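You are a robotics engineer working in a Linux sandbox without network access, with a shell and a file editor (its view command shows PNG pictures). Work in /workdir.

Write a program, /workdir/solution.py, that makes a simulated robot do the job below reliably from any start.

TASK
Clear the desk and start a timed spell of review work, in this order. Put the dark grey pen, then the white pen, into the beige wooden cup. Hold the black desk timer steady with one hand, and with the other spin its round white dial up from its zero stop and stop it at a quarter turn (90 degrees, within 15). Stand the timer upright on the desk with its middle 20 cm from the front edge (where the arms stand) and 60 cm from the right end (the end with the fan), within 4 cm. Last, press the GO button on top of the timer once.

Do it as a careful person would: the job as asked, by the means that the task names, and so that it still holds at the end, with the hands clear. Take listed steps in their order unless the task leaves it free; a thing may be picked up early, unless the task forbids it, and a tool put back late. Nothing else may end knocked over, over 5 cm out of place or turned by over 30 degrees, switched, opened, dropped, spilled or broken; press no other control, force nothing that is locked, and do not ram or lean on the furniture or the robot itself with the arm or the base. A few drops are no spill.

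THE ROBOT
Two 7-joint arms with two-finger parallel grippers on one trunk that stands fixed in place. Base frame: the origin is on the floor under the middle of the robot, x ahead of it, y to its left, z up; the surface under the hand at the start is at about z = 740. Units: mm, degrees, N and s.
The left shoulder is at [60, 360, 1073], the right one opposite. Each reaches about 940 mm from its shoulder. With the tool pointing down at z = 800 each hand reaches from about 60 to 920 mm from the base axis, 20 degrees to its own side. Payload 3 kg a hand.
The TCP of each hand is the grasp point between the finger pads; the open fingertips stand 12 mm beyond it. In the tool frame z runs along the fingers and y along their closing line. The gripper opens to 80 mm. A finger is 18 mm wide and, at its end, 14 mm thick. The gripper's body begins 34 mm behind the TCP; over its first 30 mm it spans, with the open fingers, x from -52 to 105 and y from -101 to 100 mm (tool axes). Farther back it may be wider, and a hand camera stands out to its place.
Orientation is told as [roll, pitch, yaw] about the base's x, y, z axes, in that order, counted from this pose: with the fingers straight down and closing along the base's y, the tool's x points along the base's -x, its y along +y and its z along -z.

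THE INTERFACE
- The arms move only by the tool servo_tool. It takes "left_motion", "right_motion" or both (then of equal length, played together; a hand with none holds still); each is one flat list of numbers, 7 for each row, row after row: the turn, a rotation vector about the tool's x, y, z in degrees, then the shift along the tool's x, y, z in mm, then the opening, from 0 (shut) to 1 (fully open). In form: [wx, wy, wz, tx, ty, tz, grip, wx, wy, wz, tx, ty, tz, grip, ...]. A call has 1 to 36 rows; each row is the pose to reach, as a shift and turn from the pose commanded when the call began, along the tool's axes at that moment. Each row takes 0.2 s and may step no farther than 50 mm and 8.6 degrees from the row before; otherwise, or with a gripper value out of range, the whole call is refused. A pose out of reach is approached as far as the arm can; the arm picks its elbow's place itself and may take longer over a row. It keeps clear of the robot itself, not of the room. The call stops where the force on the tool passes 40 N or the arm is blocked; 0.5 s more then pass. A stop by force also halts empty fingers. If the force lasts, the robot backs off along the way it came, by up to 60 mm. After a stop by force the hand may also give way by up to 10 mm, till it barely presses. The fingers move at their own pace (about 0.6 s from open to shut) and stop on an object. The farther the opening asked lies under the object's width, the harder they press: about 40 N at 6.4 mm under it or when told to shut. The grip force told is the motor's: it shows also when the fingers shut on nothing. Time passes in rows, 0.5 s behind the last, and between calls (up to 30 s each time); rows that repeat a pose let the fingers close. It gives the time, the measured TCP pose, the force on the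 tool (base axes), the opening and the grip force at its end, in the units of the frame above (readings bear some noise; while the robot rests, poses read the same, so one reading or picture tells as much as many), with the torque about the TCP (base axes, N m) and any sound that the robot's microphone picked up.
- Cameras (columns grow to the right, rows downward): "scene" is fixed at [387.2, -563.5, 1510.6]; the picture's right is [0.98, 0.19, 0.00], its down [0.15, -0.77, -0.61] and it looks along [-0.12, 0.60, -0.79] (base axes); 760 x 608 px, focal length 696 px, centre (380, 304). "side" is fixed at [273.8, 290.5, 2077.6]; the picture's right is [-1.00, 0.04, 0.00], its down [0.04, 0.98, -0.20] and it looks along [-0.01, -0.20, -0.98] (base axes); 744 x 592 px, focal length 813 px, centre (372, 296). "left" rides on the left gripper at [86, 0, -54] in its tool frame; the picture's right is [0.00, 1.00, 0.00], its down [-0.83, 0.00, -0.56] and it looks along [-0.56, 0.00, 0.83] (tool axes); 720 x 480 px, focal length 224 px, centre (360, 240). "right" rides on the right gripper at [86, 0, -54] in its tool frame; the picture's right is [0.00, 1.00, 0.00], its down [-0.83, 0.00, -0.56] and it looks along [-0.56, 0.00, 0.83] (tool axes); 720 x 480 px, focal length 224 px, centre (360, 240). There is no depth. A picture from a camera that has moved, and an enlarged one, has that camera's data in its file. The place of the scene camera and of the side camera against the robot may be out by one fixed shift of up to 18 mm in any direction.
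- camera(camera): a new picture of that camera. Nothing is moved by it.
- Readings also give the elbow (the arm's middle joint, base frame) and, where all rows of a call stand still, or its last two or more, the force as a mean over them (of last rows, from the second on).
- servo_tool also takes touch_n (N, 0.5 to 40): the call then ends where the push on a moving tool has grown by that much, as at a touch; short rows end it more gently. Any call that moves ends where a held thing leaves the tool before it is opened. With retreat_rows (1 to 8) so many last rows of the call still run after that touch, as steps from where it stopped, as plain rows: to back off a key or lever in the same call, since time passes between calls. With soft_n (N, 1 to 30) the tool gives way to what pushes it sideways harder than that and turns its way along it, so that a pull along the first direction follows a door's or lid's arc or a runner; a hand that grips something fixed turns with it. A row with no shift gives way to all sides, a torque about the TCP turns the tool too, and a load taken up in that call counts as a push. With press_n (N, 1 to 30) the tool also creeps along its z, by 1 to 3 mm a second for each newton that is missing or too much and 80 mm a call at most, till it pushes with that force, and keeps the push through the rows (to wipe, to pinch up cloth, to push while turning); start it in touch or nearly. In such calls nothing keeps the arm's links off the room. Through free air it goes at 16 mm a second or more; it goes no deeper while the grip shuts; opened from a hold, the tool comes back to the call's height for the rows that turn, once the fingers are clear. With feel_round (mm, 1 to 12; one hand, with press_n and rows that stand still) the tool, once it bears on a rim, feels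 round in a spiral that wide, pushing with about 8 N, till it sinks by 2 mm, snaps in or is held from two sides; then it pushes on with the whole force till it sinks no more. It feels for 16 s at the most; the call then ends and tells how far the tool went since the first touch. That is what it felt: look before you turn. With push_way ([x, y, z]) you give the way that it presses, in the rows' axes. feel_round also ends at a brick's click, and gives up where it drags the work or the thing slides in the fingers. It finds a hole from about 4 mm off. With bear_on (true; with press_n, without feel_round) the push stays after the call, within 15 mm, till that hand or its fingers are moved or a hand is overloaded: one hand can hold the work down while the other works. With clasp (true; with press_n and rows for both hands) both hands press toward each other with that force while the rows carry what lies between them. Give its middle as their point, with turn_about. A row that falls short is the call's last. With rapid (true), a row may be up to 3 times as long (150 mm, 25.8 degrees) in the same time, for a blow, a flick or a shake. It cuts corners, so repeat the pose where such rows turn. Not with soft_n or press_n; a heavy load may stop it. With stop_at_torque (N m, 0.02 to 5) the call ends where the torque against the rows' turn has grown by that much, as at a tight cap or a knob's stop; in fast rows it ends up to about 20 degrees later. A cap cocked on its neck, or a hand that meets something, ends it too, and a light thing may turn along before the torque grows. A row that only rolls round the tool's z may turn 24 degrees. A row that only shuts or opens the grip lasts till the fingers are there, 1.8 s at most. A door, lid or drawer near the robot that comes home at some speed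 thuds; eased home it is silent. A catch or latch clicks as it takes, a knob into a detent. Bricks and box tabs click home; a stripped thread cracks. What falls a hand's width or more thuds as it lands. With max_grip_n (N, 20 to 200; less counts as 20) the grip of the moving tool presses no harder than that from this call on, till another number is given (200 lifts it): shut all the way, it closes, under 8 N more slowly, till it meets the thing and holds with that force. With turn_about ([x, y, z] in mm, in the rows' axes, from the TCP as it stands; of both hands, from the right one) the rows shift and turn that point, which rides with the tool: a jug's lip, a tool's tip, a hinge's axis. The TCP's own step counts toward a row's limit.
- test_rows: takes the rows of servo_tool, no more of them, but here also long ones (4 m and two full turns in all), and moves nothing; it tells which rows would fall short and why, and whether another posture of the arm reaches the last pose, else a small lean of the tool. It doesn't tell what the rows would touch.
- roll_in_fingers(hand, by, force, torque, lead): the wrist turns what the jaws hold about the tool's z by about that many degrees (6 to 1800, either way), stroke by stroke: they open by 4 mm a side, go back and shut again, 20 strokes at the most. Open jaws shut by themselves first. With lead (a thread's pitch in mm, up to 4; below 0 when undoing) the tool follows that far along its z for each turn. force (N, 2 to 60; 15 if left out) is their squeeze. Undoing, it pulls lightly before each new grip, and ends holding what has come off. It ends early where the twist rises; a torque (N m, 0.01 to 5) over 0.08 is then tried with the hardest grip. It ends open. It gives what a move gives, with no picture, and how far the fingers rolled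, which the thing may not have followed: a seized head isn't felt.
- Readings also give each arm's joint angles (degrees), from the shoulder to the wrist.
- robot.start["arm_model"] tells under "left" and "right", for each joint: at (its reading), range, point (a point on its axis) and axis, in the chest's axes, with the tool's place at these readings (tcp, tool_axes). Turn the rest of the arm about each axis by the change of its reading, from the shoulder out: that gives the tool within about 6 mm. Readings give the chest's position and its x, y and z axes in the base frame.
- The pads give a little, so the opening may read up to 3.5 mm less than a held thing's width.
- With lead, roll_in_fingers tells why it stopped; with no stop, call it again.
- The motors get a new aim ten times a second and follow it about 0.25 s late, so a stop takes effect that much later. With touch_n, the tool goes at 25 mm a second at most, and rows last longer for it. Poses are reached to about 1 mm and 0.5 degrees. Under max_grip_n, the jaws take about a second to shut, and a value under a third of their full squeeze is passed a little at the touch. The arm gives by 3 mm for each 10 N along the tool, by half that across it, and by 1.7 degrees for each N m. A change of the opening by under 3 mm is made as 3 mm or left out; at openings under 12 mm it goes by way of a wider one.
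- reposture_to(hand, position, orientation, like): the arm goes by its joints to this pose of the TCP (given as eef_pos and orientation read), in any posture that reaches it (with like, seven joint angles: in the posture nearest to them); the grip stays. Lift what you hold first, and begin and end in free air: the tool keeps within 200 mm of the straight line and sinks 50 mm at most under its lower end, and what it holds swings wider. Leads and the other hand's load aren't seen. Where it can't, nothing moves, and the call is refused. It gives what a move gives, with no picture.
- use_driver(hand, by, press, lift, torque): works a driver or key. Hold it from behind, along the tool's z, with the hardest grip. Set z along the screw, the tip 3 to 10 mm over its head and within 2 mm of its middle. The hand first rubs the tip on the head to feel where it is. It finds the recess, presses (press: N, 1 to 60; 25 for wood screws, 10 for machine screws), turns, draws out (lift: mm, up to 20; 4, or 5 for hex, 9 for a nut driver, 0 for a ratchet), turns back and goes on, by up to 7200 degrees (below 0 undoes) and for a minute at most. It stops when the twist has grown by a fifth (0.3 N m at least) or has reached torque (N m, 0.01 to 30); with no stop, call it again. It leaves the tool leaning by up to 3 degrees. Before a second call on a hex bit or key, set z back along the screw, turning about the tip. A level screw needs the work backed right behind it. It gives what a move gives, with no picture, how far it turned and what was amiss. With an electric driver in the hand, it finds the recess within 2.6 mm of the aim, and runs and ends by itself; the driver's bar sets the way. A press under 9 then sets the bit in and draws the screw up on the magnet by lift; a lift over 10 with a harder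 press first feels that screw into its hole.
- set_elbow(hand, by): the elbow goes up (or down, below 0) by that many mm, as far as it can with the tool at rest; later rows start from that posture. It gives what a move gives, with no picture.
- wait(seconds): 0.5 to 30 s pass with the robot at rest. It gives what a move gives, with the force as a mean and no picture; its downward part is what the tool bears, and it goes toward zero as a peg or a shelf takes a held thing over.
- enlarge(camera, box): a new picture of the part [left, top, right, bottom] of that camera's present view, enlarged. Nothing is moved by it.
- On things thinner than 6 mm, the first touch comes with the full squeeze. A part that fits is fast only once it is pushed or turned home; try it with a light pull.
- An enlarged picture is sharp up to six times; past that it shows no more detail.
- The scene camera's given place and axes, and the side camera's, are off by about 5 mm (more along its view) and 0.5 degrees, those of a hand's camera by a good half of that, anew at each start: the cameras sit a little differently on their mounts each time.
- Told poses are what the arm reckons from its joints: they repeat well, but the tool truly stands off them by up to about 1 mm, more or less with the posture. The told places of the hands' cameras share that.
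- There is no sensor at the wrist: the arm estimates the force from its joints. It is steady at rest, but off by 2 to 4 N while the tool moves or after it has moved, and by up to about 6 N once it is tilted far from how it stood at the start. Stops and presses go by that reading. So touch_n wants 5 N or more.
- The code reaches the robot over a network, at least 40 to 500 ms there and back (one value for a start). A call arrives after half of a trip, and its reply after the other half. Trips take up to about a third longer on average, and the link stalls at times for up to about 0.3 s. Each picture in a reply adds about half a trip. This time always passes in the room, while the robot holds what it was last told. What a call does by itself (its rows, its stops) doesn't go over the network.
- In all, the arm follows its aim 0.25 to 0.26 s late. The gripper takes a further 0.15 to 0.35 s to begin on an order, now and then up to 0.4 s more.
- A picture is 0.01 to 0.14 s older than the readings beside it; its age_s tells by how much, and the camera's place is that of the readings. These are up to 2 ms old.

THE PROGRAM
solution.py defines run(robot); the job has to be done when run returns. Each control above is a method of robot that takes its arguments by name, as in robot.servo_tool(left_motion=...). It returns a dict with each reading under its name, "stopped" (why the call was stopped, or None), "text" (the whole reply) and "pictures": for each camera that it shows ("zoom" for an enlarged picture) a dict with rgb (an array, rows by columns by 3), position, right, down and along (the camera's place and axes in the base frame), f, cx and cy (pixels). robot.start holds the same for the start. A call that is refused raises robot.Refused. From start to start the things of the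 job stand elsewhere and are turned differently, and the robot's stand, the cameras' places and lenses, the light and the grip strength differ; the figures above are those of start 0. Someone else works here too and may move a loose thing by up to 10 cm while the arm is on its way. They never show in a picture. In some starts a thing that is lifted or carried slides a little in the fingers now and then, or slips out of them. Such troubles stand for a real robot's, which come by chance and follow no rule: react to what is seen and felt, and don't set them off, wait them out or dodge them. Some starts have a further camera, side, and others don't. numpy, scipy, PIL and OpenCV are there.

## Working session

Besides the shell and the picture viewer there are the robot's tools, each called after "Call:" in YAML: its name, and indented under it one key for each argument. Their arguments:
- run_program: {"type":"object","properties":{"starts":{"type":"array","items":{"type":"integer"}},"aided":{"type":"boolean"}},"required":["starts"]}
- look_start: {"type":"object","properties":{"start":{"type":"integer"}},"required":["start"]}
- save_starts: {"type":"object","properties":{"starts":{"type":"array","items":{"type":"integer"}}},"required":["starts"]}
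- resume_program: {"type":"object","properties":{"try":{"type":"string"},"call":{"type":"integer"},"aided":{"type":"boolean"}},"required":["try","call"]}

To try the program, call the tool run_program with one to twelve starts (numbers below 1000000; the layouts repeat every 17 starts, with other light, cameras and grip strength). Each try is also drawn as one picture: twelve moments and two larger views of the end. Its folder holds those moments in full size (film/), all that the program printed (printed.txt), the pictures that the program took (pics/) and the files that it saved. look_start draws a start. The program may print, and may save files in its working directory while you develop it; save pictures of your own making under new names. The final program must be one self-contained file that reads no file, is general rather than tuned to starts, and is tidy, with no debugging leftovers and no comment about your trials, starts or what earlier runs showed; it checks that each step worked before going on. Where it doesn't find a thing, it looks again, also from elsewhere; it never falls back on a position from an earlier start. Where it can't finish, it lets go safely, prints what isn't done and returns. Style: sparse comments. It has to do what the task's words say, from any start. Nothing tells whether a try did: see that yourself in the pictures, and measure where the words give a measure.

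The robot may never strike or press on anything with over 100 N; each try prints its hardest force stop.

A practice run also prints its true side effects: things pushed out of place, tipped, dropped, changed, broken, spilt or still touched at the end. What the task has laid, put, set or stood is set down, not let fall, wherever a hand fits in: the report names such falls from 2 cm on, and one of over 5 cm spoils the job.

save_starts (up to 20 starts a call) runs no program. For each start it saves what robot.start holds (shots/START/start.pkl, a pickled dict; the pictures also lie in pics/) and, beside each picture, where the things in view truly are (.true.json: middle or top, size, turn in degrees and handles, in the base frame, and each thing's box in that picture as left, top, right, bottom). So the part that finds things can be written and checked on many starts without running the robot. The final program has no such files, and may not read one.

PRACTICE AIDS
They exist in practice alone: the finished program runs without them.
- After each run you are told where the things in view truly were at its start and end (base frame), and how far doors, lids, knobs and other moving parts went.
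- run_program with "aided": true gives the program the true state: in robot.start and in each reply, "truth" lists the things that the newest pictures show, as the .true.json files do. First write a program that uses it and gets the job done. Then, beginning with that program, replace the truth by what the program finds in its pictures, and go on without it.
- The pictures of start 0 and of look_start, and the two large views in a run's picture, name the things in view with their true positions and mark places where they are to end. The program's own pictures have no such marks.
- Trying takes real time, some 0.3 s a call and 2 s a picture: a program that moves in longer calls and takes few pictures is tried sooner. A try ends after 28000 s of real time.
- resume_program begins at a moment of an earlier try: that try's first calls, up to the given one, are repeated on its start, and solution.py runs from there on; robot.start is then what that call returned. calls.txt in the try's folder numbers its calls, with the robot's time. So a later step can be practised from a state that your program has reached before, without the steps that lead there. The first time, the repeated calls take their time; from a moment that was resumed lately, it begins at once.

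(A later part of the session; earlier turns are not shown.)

```bash
cd /workdir; cat dev/b_arm.py dev/c_stub.py dev/z_truth.py
```

```text
# ---------------------------------------------------------------- arms

class Chain:
    """Kinematics of one arm, for many postures at once."""

    def __init__(self, start, side):
        model = start['arm_model'][side]
        origin, axes = np.array(start['chest position']), np.array(start['chest axes'])
        self.at = np.array(model['at'])
        self.low, self.high = np.array(model['range']).T
        self.points = origin + np.array(model['point']) @ axes
        self.axes = unit(np.array(model['axis']) @ axes)
        tool = np.array(model['tool_axes']) @ axes
        self.tool = pose(origin + np.array(model['tcp']) @ axes, frame(tool[2], tool[0]))

    def forward(self, q):
        """Tool poses, joint places and joint axes."""
        T = np.tile(np.eye(4), (len(q), 1, 1))
        points, axes = [], []
        for i in range(7):
            points.append(T[:, :3, :3] @ self.points[i] + T[:, :3, 3])
            axes.append(T[:, :3, :3] @ self.axes[i])
            turn = Rot.from_rotvec(np.radians(q[:, i] - self.at[i])[:, None] * self.axes[i])
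            T[:, :3, :3] = T[:, :3, :3] @ turn.as_matrix()
            T[:, :3, 3] = points[-1] - T[:, :3, :3] @ self.points[i]
        return T @ self.tool, np.stack(points, 1), np.stack(axes, 1)

    def seed(self, poses):
        out = poses[:, :3, 3] - 200 * poses[:, :3, 2] - self.points[0]
        q = np.tile([0., 0., 0., 120., 0., 60., 0.], (len(poses), 1))
        q[:, 0] = bearing(out.T) * self.axes[0, 2]
        tools, _, axes = self.forward(q)
        twist = Rot.from_matrix(poses[:, :3, :3] @ tools[:, :3, :3].transpose(0, 2, 1)).as_quat()
        roll = 2 * np.degrees(np.arctan2((twist[:, :3] * axes[:, 6]).sum(1), twist[:, 3]))
        middle = (self.low[6] + self.high[6]) / 2
        q[:, 6] = np.clip(middle + wrap(roll - middle), self.low[6], self.high[6])
        return q

    def inverse(self, poses, q, rounds):
        """Elbow-up postures near q, and their ease: degrees to a joint limit or a singularity, -1 if out of reach."""
        for k in range(rounds):
            tools, points, axes = self.forward(q)
            turn = Rot.from_matrix(poses[:, :3, :3] @ tools[:, :3, :3].transpose(0, 2, 1)).as_rotvec()
            miss = np.hstack([(poses[:, :3, 3] - tools[:, :3, 3]) / 300, turn])
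            Jt = np.concatenate([np.cross(axes, tools[:, None, :3, 3] - points) / 300, axes], 2)
            J = Jt.transpose(0, 2, 1)
            relax = np.maximum(self.low + 30 - q, 0) - np.maximum(q - self.high + 30, 0)
            relax -= q * [0, 0, 0.4, 0, 0.05, 0, 0]
            relax = np.radians(relax)[..., None] * (0.5 if k < rounds - 4 else 0)
            step = Jt @ np.linalg.solve(J @ Jt + 1e-3 * np.eye(6), miss[..., None] - J @ relax) + relax
            step = np.degrees(step[..., 0])
            q = np.clip(q + step / np.maximum(1, np.abs(step).max(1, keepdims=True) / 25), self.low, self.high)
        ease = np.minimum(np.minimum(q - self.low, self.high - q).min(1), 110 * np.linalg.svd(J, compute_uv=False)[:, -1])
        return q, np.where(np.abs(miss).max(1) < 0.005, ease, -1)

    def track(self, paths, q=None):
        """Postures along each path of poses, and each path's least ease."""
        paths = np.asarray(paths)
        if q is None:
            q = self.inverse(paths[:, 0], self.seed(paths[:, 0]), 30)[0]
        q = np.broadcast_to(q, (len(paths), 7))
        postures, eases = [], []
        for k in range(paths.shape[1]):
            q, ease = self.inverse(paths[:, k], q, 10)
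            postures.append(q)
            eases.append(ease)
        return np.stack(postures, 1), np.min(eases, 0)


class Arm:
    def __init__(self, robot, side, readings):
        self.robot, self.side, self.readings = robot, side, readings
        self.sign = 1 if side == 'left' else -1
        self.chain = Chain(robot.start, side)
        self.opening = min(self.gap, 80.)
        self.load = None

    @property
    def tool(self):
        turn = Rot.from_euler('xyz', self.readings[self.side + '_orientation'], degrees=True).as_matrix()
        return pose(self.readings[self.side + '_eef_pos'], turn @ HAND_DOWN)

    @property
    def joints(self):
        return np.array(self.readings[self.side + '_joint angles'], float)

    @property
    def gap(self):
        return self.readings[self.side + '_finger_gap']

    def holds(self, width):
        return abs(self.gap - width) < 4 and self.readings[self.side + '_finger_force'] > 8

    def links(self, q):
        """Centres of balls of about 68 mm radius that cover wrist and forearm."""
        points = self.chain.forward(np.atleast_2d(q))[1]
        return points[:, 4, None] + np.array([0, .15, .3, .5])[:, None] * (points[:, 3] - points[:, 4])[:, None]

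    def room(self, poses, postures, obstacles, gap, load=()):
        """Least distance of hand, load and forearm from the obstacles, and of hand and forearm from the desk."""
        boxes = np.concatenate([hand_boxes(gap), np.reshape(load, (-1, 3, 2))])
        corners = np.vstack([box_skin(box, 1e3) for box in hand_boxes(gap)[4:]])
        least = 1e3
        for T, balls in zip(poses, self.links(postures)):
            near = obstacles[np.linalg.norm(obstacles - apply(T, [0, 0, -70]), axis=1) < 260]
            least = min(least, box_distance(boxes, (near - T[:3, 3]) @ T[:3, :3]), apply(T, corners)[:, 2].min() - DESK,
                        nearest(balls, obstacles) - 68, balls[:, 2].min() - 68 - DESK)
        return least

    def send(self, poses, **options):
        start = self.tool
        rows = [[*np.concatenate(difference(start, T)), self.opening / 80] for T in poses]
        reply = self.robot.servo_tool(**{self.side + '_motion': np.ravel(rows).tolist()}, **options)
        self.readings.update(reply)
        if 'left the tool' in (reply['stopped'] or ''):
            raise Slipped('it slipped out of the fingers')
        return reply

    def follow(self, path, mm=40, degrees=8, **options):
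        """Goes through the poses, easing in and out, and returns why it was stopped, or None."""
        path = [self.tool, *path]
        steps = [max(np.divide(apart(A, B), (mm, degrees))) + 1e-6 for A, B in zip(path, path[1:])]
        marks = np.concatenate([[0], np.cumsum(steps)])
        count = int(np.ceil(marks[-1])) + (2 if marks[-1] > 0.3 else 0)
        pace = np.minimum(np.minimum(np.arange(count) + 1, count - np.arange(count)) / 3, 1)
        spots = np.interp(np.cumsum(pace) / pace.sum() * marks[-1], marks, np.arange(len(path)))
        poses = [between(path[k], path[k + 1], spot - k) for spot in spots for k in [min(int(spot), len(path) - 2)]]
        while poses:
            count = 1
            while count < min(36, len(poses)) and apart(self.tool, poses[count])[1] < 160:
                count += 1
            reply = self.send(poses[:count], **options)
            if reply['stopped']:
                return reply['stopped']
            distance, angle = apart(self.tool, poses[count - 1])
            if distance > 8 or angle > 3:
                return 'the arm fell short'
            poses = poses[count:]
        return None

    def go(self, *path, **options):
        stopped = self.follow(path, **options)
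        if stopped:
            raise Failed(f'the {self.side} arm did not get through: {stopped}')

    def grip(self, opening, **options):
        self.opening = float(opening)
        self.send([self.tool], **options)

    def rise(self, by):
        self.follow([shift(0, 0, by) @ self.tool])

    def look(self, box=None):
        if box is None:
            return View(self.robot.camera(camera=self.side)['pictures'][self.side], self)
        return View(self.robot.enlarge(camera=self.side, box=box)['pictures']['zoom'], self)


class View:
    def __init__(self, picture, arm=None):
        self.picture = picture
import pickle, time
np.set_printoptions(precision=1, suppress=True, linewidth=160)
KNOWN = {}; COUNT = [0]
def snap(job, arm, name, box=None, extra=None):
    o = job.robot.camera(camera=arm.side) if box is None else job.robot.enlarge(camera=arm.side, box=box)
    d = dict(o['pictures'][arm.side if box is None else 'zoom'])
    for t in o.get('truth', []):
        KNOWN[t['name'] + (str(int(t['size'][0])) if t['name'] == 'pen' else '')] = t
    d.update(truth=dict(KNOWN), tool=arm.tool, gap=arm.gap, side=arm.side, extra=extra, other=job.other(arm).tool)
    COUNT[0] += 1
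    pickle.dump(d, open('p%02d_%s.pkl' % (COUNT[0], name.replace(' ', '_')), 'wb'))
def true_timer():
    t = KNOWN['desk timer']; c = np.array(t['centre'])
    z = -unit(KNOWN['timer start button']['axis']); y = unit(KNOWN['timer dial']['axis'])
    R = frame(z, np.cross(y, z)); return pose(c - z * 41.7, R)
def true_pen(pen):
    t = KNOWN['pen%d' % pen.length]; return np.array(t['centre']), heading(t['yaw'])
def true_ends(pen, cup):
    t = KNOWN['pen%d' % pen.length]; c = np.array(t['centre']); s = np.sin(np.radians(t['tilt']))
    out = unit((c - cup) * [1, 1, 0] + 1e-3); h = heading(t['yaw']); h = h * np.sign(h @ out)
    d = h * np.sqrt(1 - s * s) + UP * s
    return c - cup + np.outer([-1, 1], d) * pen.length / 2
def refresh(job):
    job.timer = true_timer(); job.cup = np.array([*KNOWN['wooden pen cup']['centre'][:2], DESK])
    job.lying = {p: true_pen(p) for p in (GREY_PEN, WHITE_PEN) if p not in job.in_cup and 'pen%d' % p.length in KNOWN}
def survey(job):
    for arm, y in zip(job.arms, (300, -380)):
        job.travel(arm, pose([320, y, 1150], HAND_DOWN), mm=48)
    for arm in job.arms: snap(job, arm, 'survey')
    refresh(job)
    top = np.array(KNOWN['desk front strip']['top'])
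    job.desk = namedtuple('D', 'goal')(top + [70, -300, 0])
def check_pen(job, arm, pen, centre, along):
    snap(job, arm, 'penhover'); c, a = true_pen(pen); old = job.cup, job.timer; refresh(job)
    if np.linalg.norm(c - centre) > 15 or np.linalg.norm(old[0] - job.cup) > 10 or apart(old[1], job.timer)[0] > 10: raise Failed('moved')
    return c, a * np.sign(a @ along)
def check_cup(job, arm, pen):
    job.in_cup[pen] = np.array([[0, 0, 6.], [0, 0, 140]])
    for yaw in (0, 40, -40):
        T = pose(job.cup + 190 * UP, spin('z', yaw + bearing(job.cup - arm.chain.points[0]))[:3, :3] @ HAND_DOWN) @ shift(-86, 0, 0)
        if arm.chain.track([[T]])[1][0] > 5: break
    else: arm = job.arms[1]; job.park(job.arms[0]); T = pose(job.cup + 190 * UP, HAND_DOWN) @ shift(-86, 0, 0)
    job.travel(arm, T); snap(job, arm, 'cuptop', [240, 10, 480, 170])
    job.in_cup[pen] = true_ends(pen, job.cup); print('in cup', job.in_cup[pen].tolist(), KNOWN['pen%d' % pen.length]['foot_top_z'])
def check_timer(job, arm):
    snap(job, arm, 'timerhover'); old = job.timer; refresh(job)
    if apart(old, job.timer)[0] > 15: raise Failed('moved')
def read_dial(job, holder, turner):
    for roll in (90, 0):
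        turner.go(job.timer @ knob_grip(roll, 70)); snap(job, turner, 'dial', [210, 130, 510, 330], extra=job.timer)
    print('dial', KNOWN['timer dial']['now'], difference(job.timer, true_timer()))
    return true_timer(), KNOWN['timer dial']['now']
def mark(job, name, arm, pen=None, ends=None):
    snap(job, arm, name, extra=ends)
    r = job.readings; s = arm.side
    out = [name, s, r['clock'], 'gap', arm.gap, r[s + '_finger_force'], 'F', r[s + '_force'], 'q', arm.joints.round()]
    if pen:
        t = KNOWN['pen%d' % pen.length]; w = apply(arm.tool, ends)
        out += ['off', (np.array(t['centre']) - w.mean(0)) @ arm.tool[:3, :3], 'tilt', t['tilt'], round(np.degrees(np.arcsin(abs(unit(w[0] - w[1])[2]))))]
        if name in ('over', 'entry'):
            cup = np.array([*KNOWN['wooden pen cup']['centre'][:2], DESK])
            if np.linalg.norm(cup - job.cup) > 5: out += ['CUP MOVED', cup - job.cup]
    elif 'timer dial' in KNOWN and job.timer is not None:
        out += ['timer', *difference(job.timer, true_timer()), KNOWN['timer dial']['now']]
    print(*out)
for f in (survey, check_pen, check_cup, check_timer, read_dial, mark): setattr(Job, f.__name__, f)
```

```bash
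cd /workdir; cat dev/d_job.py
```

```text
# ---------------------------------------------------------------- the job

def pen_grip(centre, along, pen, end, lean):
    """Tool pose that pinches a lying pen near its top end, fingertips on the desk; `along` points to its other end."""
    s, c = np.sin(np.radians(lean)), np.cos(np.radians(lean))
    place = centre - along * (pen.length / 2 - end)
    return pose([*place[:2], DESK + 12 * c + 9 * s + 0.6], frame(along * s - UP * c, along))


def timer_grip(at, lean, camera_side):
    """Tool pose, in the timer's frame, that holds it from above and beside the dial."""
    return pose([at, 0, 63], frame([-np.sin(np.radians(lean)), 0, -np.cos(np.radians(lean))], [-camera_side, 0, 0]))


def knob_grip(roll, away=0):
    """Tool pose, in the timer's frame, on the knob; rolls from 0 to 90 keep it off the holding hand."""
    return pose([DIAL[0], KNOB_FRONT - 1 - away, DIAL[2]], frame([0, 1, 0], [0, 0, -1])) @ spin('z', roll + 5)


def standing(place, yaw, height=0):
    return shift(place[0], place[1], DESK + height) @ spin('z', yaw)


def carry_path(A, B, height, long_way=False):
    """Upright poses of the timer from A to B, by way of a height over the desk."""
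    turn = wrap(bearing(B[:3, 0]) - bearing(A[:3, 0]))
    if long_way:
        turn -= np.copysign(360, turn)
    return [A, *[standing(A[:2, 3] + part * (B[:2, 3] - A[:2, 3]), bearing(A[:3, 0]) + part * turn, height)
                 for part in np.linspace(0, 1, 13)], B]


def merit(room, ease):
    """Worth of a plan by its clearance and its ease; minus infinity where either is too small."""
    return min(room, 25) + min(ease, 25) if room >= 6 and ease >= 6 else -np.inf


class Job:
    def __init__(self, robot):
        self.robot = robot
        self.readings = dict(robot.start)
        self.arms = [Arm(robot, side, self.readings) for side in ('left', 'right')]
        self.desk = self.cup = self.timer = None
        self.clutter = np.zeros((0, 3))
        self.lying, self.in_cup = {}, {}

    def other(self, arm):
        return self.arms[1 - self.arms.index(arm)]

    def park_pose(self, arm):
        return pose([250, 640 * arm.sign, DESK + 400], HAND_DOWN)

    def obstacles(self, *without):
        found = [self.clutter]
        if self.timer is not None and 'timer' not in without:
            found.append(apply(self.timer, TIMER_SKIN))
        if self.cup is not None and 'cup' not in without:
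            found.append(self.cup + CUP_SKIN)
            found += [self.cup + segment(*ends) for ends in self.in_cup.values()]
        return np.vstack(found)

    def body(self, arm):
        balls = arm.links(arm.joints)[0][:, None] + 68 * unit(box_skin([[-1, 1]] * 3, 1.5))
        return np.vstack([apply(arm.tool, hand_skin(arm.gap, 20)), *balls])

    def travel(self, arm, goal, posture=None, load=(), without=(), mm=40):
        """Swings the arm to a pose, over whatever stands in the way."""
        if posture is None:
            postures, ease = arm.chain.track([[goal]])
            if ease[0] < 0:
                raise Failed('that place is out of reach')
            posture = postures[0, 0]
        postures = np.linspace(arm.joints, posture, 25)
        path = arm.chain.forward(postures)[0]
        path[0], path[-1] = arm.tool, goal
        obstacles = np.vstack([self.obstacles(*without), self.body(self.other(arm))])
        rooms = [arm.room([T], [q], obstacles, arm.opening, load) for T, q in ((path[0], postures[0]), (goal, posture))]
        for floor in DESK + np.arange(0, 420, 40):
            raised = [shift(0, 0, max(0, floor - T[2, 3])) @ T for T in path]
            lifted = np.array([arm.chain.inverse(np.array(raised), postures, 6)[0]])[0]
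            if arm.room(raised, lifted, obstacles, arm.opening, load) >= min(25, min(rooms) - 3):
                break
        else:
            raise Failed('there is no clear way')
        stopped = arm.follow([*raised, goal], mm=mm)
        if stopped == 'the arm fell short':
            self.reposture(arm, goal, posture)
        elif stopped:
            raise Failed(f'the {arm.side} arm was stopped: {stopped}')

    def reposture(self, arm, goal, posture):
        """Where the rows lead the arm into a dead end, it goes by its joints, high over the desk."""
        arm.rise(max(0, DESK + 330 - arm.tool[2, 3]))
        high = shift(0, 0, max(0, DESK + 330 - goal[2, 3])) @ goal
        angles = Rot.from_matrix(high[:3, :3] @ HAND_DOWN).as_euler('xyz', degrees=True)
        self.readings.update(self.robot.reposture_to(hand=arm.side, position=high[:3, 3].tolist(),
                                                     orientation=angles.tolist(), like=posture.tolist()))
        arm.go(goal)

    def park(self, arm):
        if apart(arm.tool, self.park_pose(arm))[0] > 20:
            self.travel(arm, self.park_pose(arm), mm=48)

    # ------------------------------------------------------------ pens

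    def plan_pen(self, pen):
        centre, along = self.lying[pen]
        obstacles = self.obstacles()
        options = [(way * along, end, lean) for way in (1, -1) for end in (26, 34) for lean in (30, 18, 5)]
        paths = np.array([[shift(0, 0, z) @ pen_grip(centre, way, pen, end, lean) for z in (70, 35, 0)]
                          for way, end, lean in options])
        plans = []
        for arm in self.arms:
            postures, eases = arm.chain.track(paths)
            for option, path, q, ease in zip(options, paths, postures, eases):
                if ease >= 6:
                    score = merit(arm.room(path, q, obstacles, 28), ease) + option[2] / 3 - option[1] / 3
                    plans.append((score, arm, option, path[-1], q[0]))
        best = (-np.inf,)
        for score, arm, option, grip, q in sorted(plans, key=lambda plan: -plan[0]):
            if score + 60 > best[0]:
                ends = apply(np.linalg.inv(grip), centre + np.outer([1, -1], option[0]) * pen.length / 2)
                score += min(60, self.plan_insertion(arm, ends)[0])
                if score > best[0]:
                    best = score, arm, option, q
        return best[1:] or None

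    def plan_insertion(self, arm, ends):
        """Best way into the cup for a pen whose low and top end lie so in the hand: score, path and first posture."""
        axis = unit(ends[0] - ends[1])
        others = np.vstack([np.zeros((0, 3)), *[segment(*other, 3) for other in self.in_cup.values()]])
        offsets = ring(11, 0, 8) if len(others) else np.zeros((1, 3))
        options, paths = [], []
        for azimuth in range(0, 360, 20):
            for tilt in (8, 16):
                down = -heading(azimuth) * np.sin(np.radians(tilt)) - UP * np.cos(np.radians(tilt))
                turn = frame(down, heading(azimuth)) @ frame(axis, np.array([0., 0., 1.])).T
                ways = offsets[:, None] + 48 * UP + np.linspace(-110, 39 / -down[2], 38)[:, None] * down
                inside = ways[0, :, 2] < CUP_HEIGHT
                rooms = [min(CUP_INNER - 5 - np.linalg.norm(way[inside, :2], axis=1).max(), nearest(way, others) - 9)
                         for way in ways]
                way = ways[np.argmax(rooms)]
                options.append(min(max(rooms), 8))
                paths.append([pose(self.cup + way[k] - turn @ ends[0], turn) for k in (0, 13, 25, 37)])
        postures, eases = arm.chain.track(paths)
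        obstacles = self.obstacles()
        best = -np.inf, None, None
        for slack, path, q, ease in zip(options, paths, postures, eases):
            if merit(25, ease) + 2 * slack > best[0]:
                score = merit(arm.room(path, q, obstacles, 20), ease) + 2 * slack
                if score > best[0]:
                    best = score, path, q[0]
        return best

    def pinch(self, arm, pen, grip):
        """Lowers the open fingers round a lying pen till they feel the desk, and shuts them."""
        arm.go(shift(0, 0, 25) @ grip)
        arm.follow([shift(0, 0, -5) @ grip], mm=5, touch_n=5)
        if arm.tool[2, 3] > grip[2, 3] + 4:
            raise Failed('the hand met something above the pen')
        arm.rise(0.7)
        arm.grip(0)
        if not arm.holds(pen.width - 1):
            raise Failed('the fingers missed the pen')
        arm.load = pen

    def put_in_cup(self, pen):
        plan = self.plan_pen(pen)
        if plan is None:
            raise Failed('the pen cannot be taken where it lies')
        arm, (along, end, lean), posture = plan
        self.park(self.other(arm))
        arm.opening = 28
        centre = self.lying[pen][0]
        self.travel(arm, shift(0, 0, 70) @ pen_grip(centre, along, pen, end, lean), posture)
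        centre, along = self.check_pen(arm, pen, centre, along)
        self.pinch(arm, pen, pen_grip(centre, along, pen, end, lean))
        ends = apply(np.linalg.inv(arm.tool), centre + np.outer([1, -1], along) * pen.length / 2)
        load = np.column_stack([ends.min(0) - 5, ends.max(0) + 5])
        self.mark('gripped', arm, pen, ends)
        arm.go(shift(0, 0, 100) @ arm.tool, mm=25)
        self.mark('lifted', arm, pen, ends)
        _, path, posture = self.plan_insertion(arm, ends)
        if path is None:
            raise Failed('there is no way into the cup')
        self.travel(arm, path[0], posture, load, mm=30)
        self.mark('over', arm, pen, ends)
        arm.go(path[1], mm=15)
        self.mark('entry', arm, pen, ends)
        arm.follow([path[-1]], mm=5, touch_n=5)
        self.mark('inside', arm, pen, ends)
        if arm.tool[2, 3] > path[-1][2, 3] + 12:
            raise Failed('the pen did not go in')
        arm.grip(26)
        arm.load = None
        arm.go(arm.tool @ shift(0, 0, -45), mm=15)
        arm.rise(90)
        self.check_cup(arm, pen)

    # ------------------------------------------------------------ timer

    def plan_stations(self, turner, obstacles):
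        """Poses of the timer in the air at which this hand can turn the dial, best first."""
        goal = self.desk.goal
        stations = [standing(goal + [x, -turner.sign * y, 0], (90 + 90 * turner.sign) + turner.sign * swing, height)
                    for x in (-60, 0) for y in (-100, 0, 100, 200) for swing in (-20, 0, 20, 40) for height in (90, 150, 220)]
        grips = [knob_grip(90, 70), knob_grip(45, 70), knob_grip(0, 70), *[knob_grip(roll) for roll in (0, 22, 45, 68, 90)]]
        paths = np.array([[station @ grip for grip in grips] for station in stations])
        postures, eases = turner.chain.track(paths)
        plans = []
        for station, path, q, ease in zip(stations, paths, postures, eases):
            if ease >= 10:
                score = merit(turner.room(path, q, obstacles, 40), ease)
                score -= (station[2, 3] - DESK) / 5 + np.linalg.norm(station[:2, 3] - goal[:2]) / 40
                if score > -np.inf:
                    plans.append((score, station, q[0]))
        return sorted(plans, key=lambda plan: -plan[0])

    def plan_carry(self, arm, grip, start, ends, obstacles, posture=None):
        """Best way to carry the timer to one of these poses: score, the timer's path and the postures."""
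        load = [np.sort(apply(np.linalg.inv(grip), box.T), 0).T for box in (TIMER_BOX, DIAL_BOX)] if False else ()
        options = [(end, height, long_way) for end in range(len(ends)) for height in (25, 170) for long_way in (False, True)]
        routes = [carry_path(start, ends[end], height, long_way) for end, height, long_way in options]
        postures, eases = arm.chain.track(np.array(routes) @ grip, posture)
        best = -np.inf, None, None, None
        for (end, height, long_way), route, q, ease in zip(options, routes, postures, eases):
            cost = height / 12 + 4 * long_way + end / 2
            if merit(25, ease) - cost > best[0]:
                rooms = [box_distance(np.array([TIMER_BOX, DIAL_BOX]), apply(np.linalg.inv(T), obstacles)) for T in route]
                room = min(min(rooms[2:]) + 5, rooms[0] + 15, arm.room(np.array(route) @ grip, q, obstacles, 60))
                if merit(room, ease) - cost > best[0]:
                    best = merit(room, ease) - cost, end, route, q
        return best

    def rest_poses(self, yaw):
        return [standing(self.desk.goal + by, yaw + turn) for by in (np.zeros(3), *ring(18, 0, 4)) for turn in (0, 30, -30, 70, -70)]

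    def plan_timer(self):
        obstacles = self.obstacles('timer')
        best = (-np.inf,)
        for holder in self.arms:
            stations = self.plan_stations(self.other(holder), obstacles)[:10]
            for at, lean, camera_side in [(*hold, side) for hold in ((35, 20), (41, 0)) for side in (1, -1)] if stations else ():
                grip = timer_grip(at, lean, camera_side)
                path = [shift(0, 0, z) @ self.timer @ grip for z in (90, 45, 0)]
                postures, ease = holder.chain.track([path])
                score = merit(holder.room(path, postures[0], obstacles, 76), ease[0]) + lean / 5 + 2 * camera_side
                if score == -np.inf:
                    continue
                there, k, route, q = self.plan_carry(holder, grip, self.timer, [s[1] for s in stations], obstacles, postures[0, -1])
                if route is None:
                    continue
                rests = self.rest_poses(bearing(route[-1][:3, 0]))[:5]
                score += there + stations[k][0] + max(0, self.plan_carry(holder, grip, route[-1], rests, obstacles, q[-1])[0])
                if score > best[0]:
                    best = score, holder, grip, postures[0, 0], stations[k][1:]
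        return best[1:] or None

    def carry(self, arm, grip, ends):
        """Takes the held timer to the best of these poses, or to just above it if it is on the desk."""
        now = arm.tool @ np.linalg.inv(grip)
        route = self.plan_carry(arm, grip, now, ends, self.obstacles('timer'), arm.joints)[2]
        if route is None:
            raise Failed('there is no way to carry the timer')
        end = shift(0, 0, max(0, DESK + 15 - route[-1][2, 3])) @ route[-1]
        arm.go(*[T @ grip for T in (*route[1:-1], end)], mm=20, degrees=5)
        self.timer = arm.tool @ np.linalg.inv(grip)
        if not arm.holds(TIMER_SIZE[1]):
            raise Slipped('the timer is no longer in the fingers')

    def take_timer(self, arm, grip, posture):
        self.park(self.other(arm))
        arm.opening = 76
        self.travel(arm, shift(0, 0, 90) @ self.timer @ grip, posture)
        self.check_timer(arm)
        arm.go(shift(0, 0, 50) @ self.timer @ grip)
        arm.go(self.timer @ grip, mm=5, touch_n=6)
        arm.grip(TIMER_SIZE[1] - 6)
        if not arm.holds(TIMER_SIZE[1]):
            raise Failed('the fingers missed the timer')
        arm.load = 'timer'

    def stand_timer(self, arm, grip, ends):
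        self.carry(arm, grip, ends)
        if arm.follow([shift(0, 0, -25) @ arm.tool], mm=3, touch_n=6) is None:
            raise Failed('the timer did not meet the desk')
        self.timer = arm.tool @ np.linalg.inv(grip)
        arm.grip(76)
        arm.load = None
        arm.rise(90)

    def turn_dial(self, holder, turner, posture):
        turner.opening = 40
        self.travel(turner, self.timer @ knob_grip(90, 130), posture)
        for _ in range(4):
            timer, angle = self.read_dial(holder, turner)
            if abs(angle - DIAL_GOAL) < 5:
                break
            turn = np.clip(DIAL_GOAL - angle, -90, 92)
            first = 0 if turn > 0 else -turn
            turner.go(timer @ knob_grip(first, 70), timer @ knob_grip(first, 30))
            turner.go(timer @ knob_grip(first), mm=5, touch_n=6)
            turner.grip(2 * KNOB_RADIUS - 4)
            if not turner.holds(2 * KNOB_RADIUS):
                raise Failed('the fingers missed the knob')
            self.mark('knob', turner)
            turner.go(turner.tool @ spin('z', turn), degrees=4)
            self.mark('turned', turner)
            turner.grip(40)
            turner.go(turner.tool @ shift(0, 0, -70), mm=20)
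        else:
            raise Failed('the dial does not come to its mark')
        turner.go(turner.tool @ shift(0, 0, -60))
        self.park(turner)

    def set_timer(self):
        plan = self.plan_timer()
        if plan is None:
            raise Failed('the timer cannot be taken where it stands')
        holder, grip, posture, (station, turner_posture) = plan
        self.take_timer(holder, grip, posture)
        self.mark('timer gripped', holder)
        self.carry(holder, grip, [station])
        self.mark('station', holder)
        self.turn_dial(holder, self.other(holder), turner_posture)
        self.stand_timer(holder, grip, self.rest_poses(bearing(station[:3, 0])))

    def press_go(self):
        obstacles = self.obstacles('timer')
        grips = [pose(BUTTON + 12 * UP, frame(-UP, heading(yaw))) for yaw in range(0, 360, 30)]
        paths = np.array([[shift(0, 0, z) @ self.timer @ grip for z in (50, 0)] for grip in grips])
        plans = [(merit(arm.room(path, q, obstacles, 0), ease) - np.abs(q[0] - arm.joints).max() / 30, arm, grip, q[0])
                 for arm in self.arms for grip, path, q, ease in zip(grips, paths, *arm.chain.track(paths))]
        score, arm, grip, posture = max(plans, key=lambda plan: plan[0])
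        if score == -np.inf:
            raise Failed('the button is out of reach')
        self.park(self.other(arm))
        arm.opening = 0
        self.travel(arm, shift(0, 0, 50) @ self.timer @ grip, posture)
        self.check_timer(arm)
        arm.go(shift(0, 0, 12) @ self.timer @ grip)
        arm.follow([shift(0, 0, -8) @ self.timer @ grip], mm=2, touch_n=10)
        print('heard', self.readings.get('heard'), self.readings['text'].count('click'))
        self.mark('pressed', arm)
        arm.rise(100)
        self.park(arm)

    def let_go(self):
        for arm in self.arms:
            arm.load = None
            arm.grip(max(arm.opening, min(80, arm.gap + 25)))
            arm.rise(max(0, DESK + 220 - arm.tool[2, 3]))

    def attempt(self, step, *arguments):
        for _ in range(3):
            try:
                self.survey()
                step(*arguments)
                return True
            except (Failed, self.robot.Refused) as trouble:
                print(step.__name__, 'again:', trouble)
                self.mark('trouble', self.arms[0])
                self.let_go()
        return False


def run(robot):
    job = Job(robot)
    job.attempt(job.put_in_cup, GREY_PEN)
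    job.attempt(job.put_in_cup, WHITE_PEN)
    job.attempt(job.set_timer)
    job.attempt(job.press_go)
```

```bash
cd /workdir/dev; cat > build.sh <<'E'
#!/bin/sh
# build.sh part... -> ../solution.py
cd /workdir/dev; : > ../solution.py
for p in "$@"; do cat $p >> ../solution.py; printf '\n\n' >> ../solution.py; done
E
sh build.sh a_head.py b_arm.py c_stub.py d_job.py z_truth.py; cat ../pr.sh; cat ../summ.py | head -30; cat vis.py; cat ../mont.py
```

```text
sed -e "s/\"[a-z]* joints allow[^\"]*\"//; s/the commanded pose.*//; s/pics \[\]//; s/'size.*'yaw'/yaw/; s/'moves.*'now'/now/; s/ q \[[^]]*\]//" $1/printed.txt | grep -v '>> \[\]' | cut -c1-250
import json,pickle,glob,sys
for s in map(int,sys.argv[1:]):
    d=pickle.load(open(f'shots/{s}/start.pkl','rb'))
    th={}
    for f in glob.glob(f'shots/{s}/pics/*.true.json'):
        for t in json.load(open(f))['things']:
            th[(t['name'],str(t.get('centre',t.get('top'))))]=t
    print('== start',s,list(d['pictures']),'L',d['left_eef_pos'],d['left_orientation'],'R',d['right_eef_pos'],d['right_orientation'],'chest',d['chest position'],d['chest axes'][0])
    print('   scene',d['pictures']['scene']['position'],d['pictures']['scene']['along'],d['pictures']['scene']['f'],d['pictures']['left']['f'])
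    for (n,_),t in sorted(th.items()):
        if n in('pen','wooden pen cup','desk timer','desk front strip') : print('   ',n,t.get('centre',t.get('top')),t['size'],t['yaw'],t.get('foot_top_z'))
        elif n.startswith('timer'): print('   ',n,t['centre'],t['handles'],t['axis'],t.get('pivot'),t['now'])
    print('   other:',[(n,t.get('centre',t.get('top'))[:2]) for (n,_),t in sorted(th.items()) if not (n in('pen','wooden pen cup','desk timer','desk front strip') or n.startswith('timer') or 'key' in n)])
import pickle,cv2,numpy as np
from scipy.spatial.transform import Rotation as Rot
DOWN=np.diag([-1.,1,-1])
def load(p): return pickle.load(open(p,'rb'))
def proj(d,P):
    q=np.asarray(P,float)-d['position']
    z=q@d['along']
    return np.stack([d['cx']+d['f']*(q@d['right'])/z,d['cy']+d['f']*(q@d['down'])/z],-1)
def pose(st,h): return np.array(st[h+'_eef_pos']),Rot.from_euler('xyz',st[h+'_orientation'],degrees=True).as_matrix()@DOWN
def plane(d,o,a,b,ra,rb,s,grid=20):
    A,B=np.meshgrid(np.arange(ra[0],ra[1],1/s),np.arange(rb[0],rb[1],1/s))
    uv=proj(d,np.asarray(o)+A[...,None]*np.asarray(a)+B[...,None]*np.asarray(b)).astype(np.float32)-0.5
    im=cv2.remap(d['rgb'],uv[...,0],uv[...,1],cv2.INTER_CUBIC)
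    if grid:
        ov=im.copy()
        for x in range(int(np.ceil(ra[0]/grid))*grid,int(ra[1]),grid):
            X=int((x-ra[0])*s);cv2.line(ov,(X,0),(X,im.shape[0]),(255,0,0),1);cv2.putText(im,str(x),(X+2,12),0,.4,(0,0,255),1);cv2.putText(ov,str(x),(X+2,12),0,.4,(0,0,255),1)
        for y in range(int(np.ceil(rb[0]/grid))*grid,int(rb[1]),grid):
            Y=int((y-rb[0])*s);cv2.line(ov,(0,Y),(im.shape[1],Y),(255,0,0),1);cv2.putText(im,str(y),(2,Y-2),0,.4,(0,0,255),1);cv2.putText(ov,str(y),(2,Y-2),0,.4,(0,0,255),1)
        im=cv2.addWeighted(im,.65,ov,.35,0)
    return im
import sys,pickle,numpy as np,cv2
def mont(ims,cols,path,scale=1.0):
    ims=[cv2.resize(i,None,fx=scale,fy=scale,interpolation=cv2.INTER_AREA) if scale!=1 else i for i in ims]
    h=max(i.shape[0] for i in ims);w=max(i.shape[1] for i in ims)
    rows=(len(ims)+cols-1)//cols
    o=np.zeros((rows*h,cols*w,3),np.uint8)
    for k,i in enumerate(ims):
        o[k//cols*h:k//cols*h+i.shape[0],k%cols*w:k%cols*w+i.shape[1]]=i
    cv2.imwrite(path,o[...,::-1])
if __name__=='__main__':
    cam=sys.argv[1]
    ims=[]
    for s in sys.argv[3:]:
        d=pickle.load(open(f'shots/{s}/start.pkl','rb'))
        im=d['pictures'][cam]['rgb'].copy()
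        cv2.putText(im,s,(10,40),0,1.3,(255,0,0),3)
        ims.append(im)
    mont(ims,3,sys.argv[2],0.7)
```

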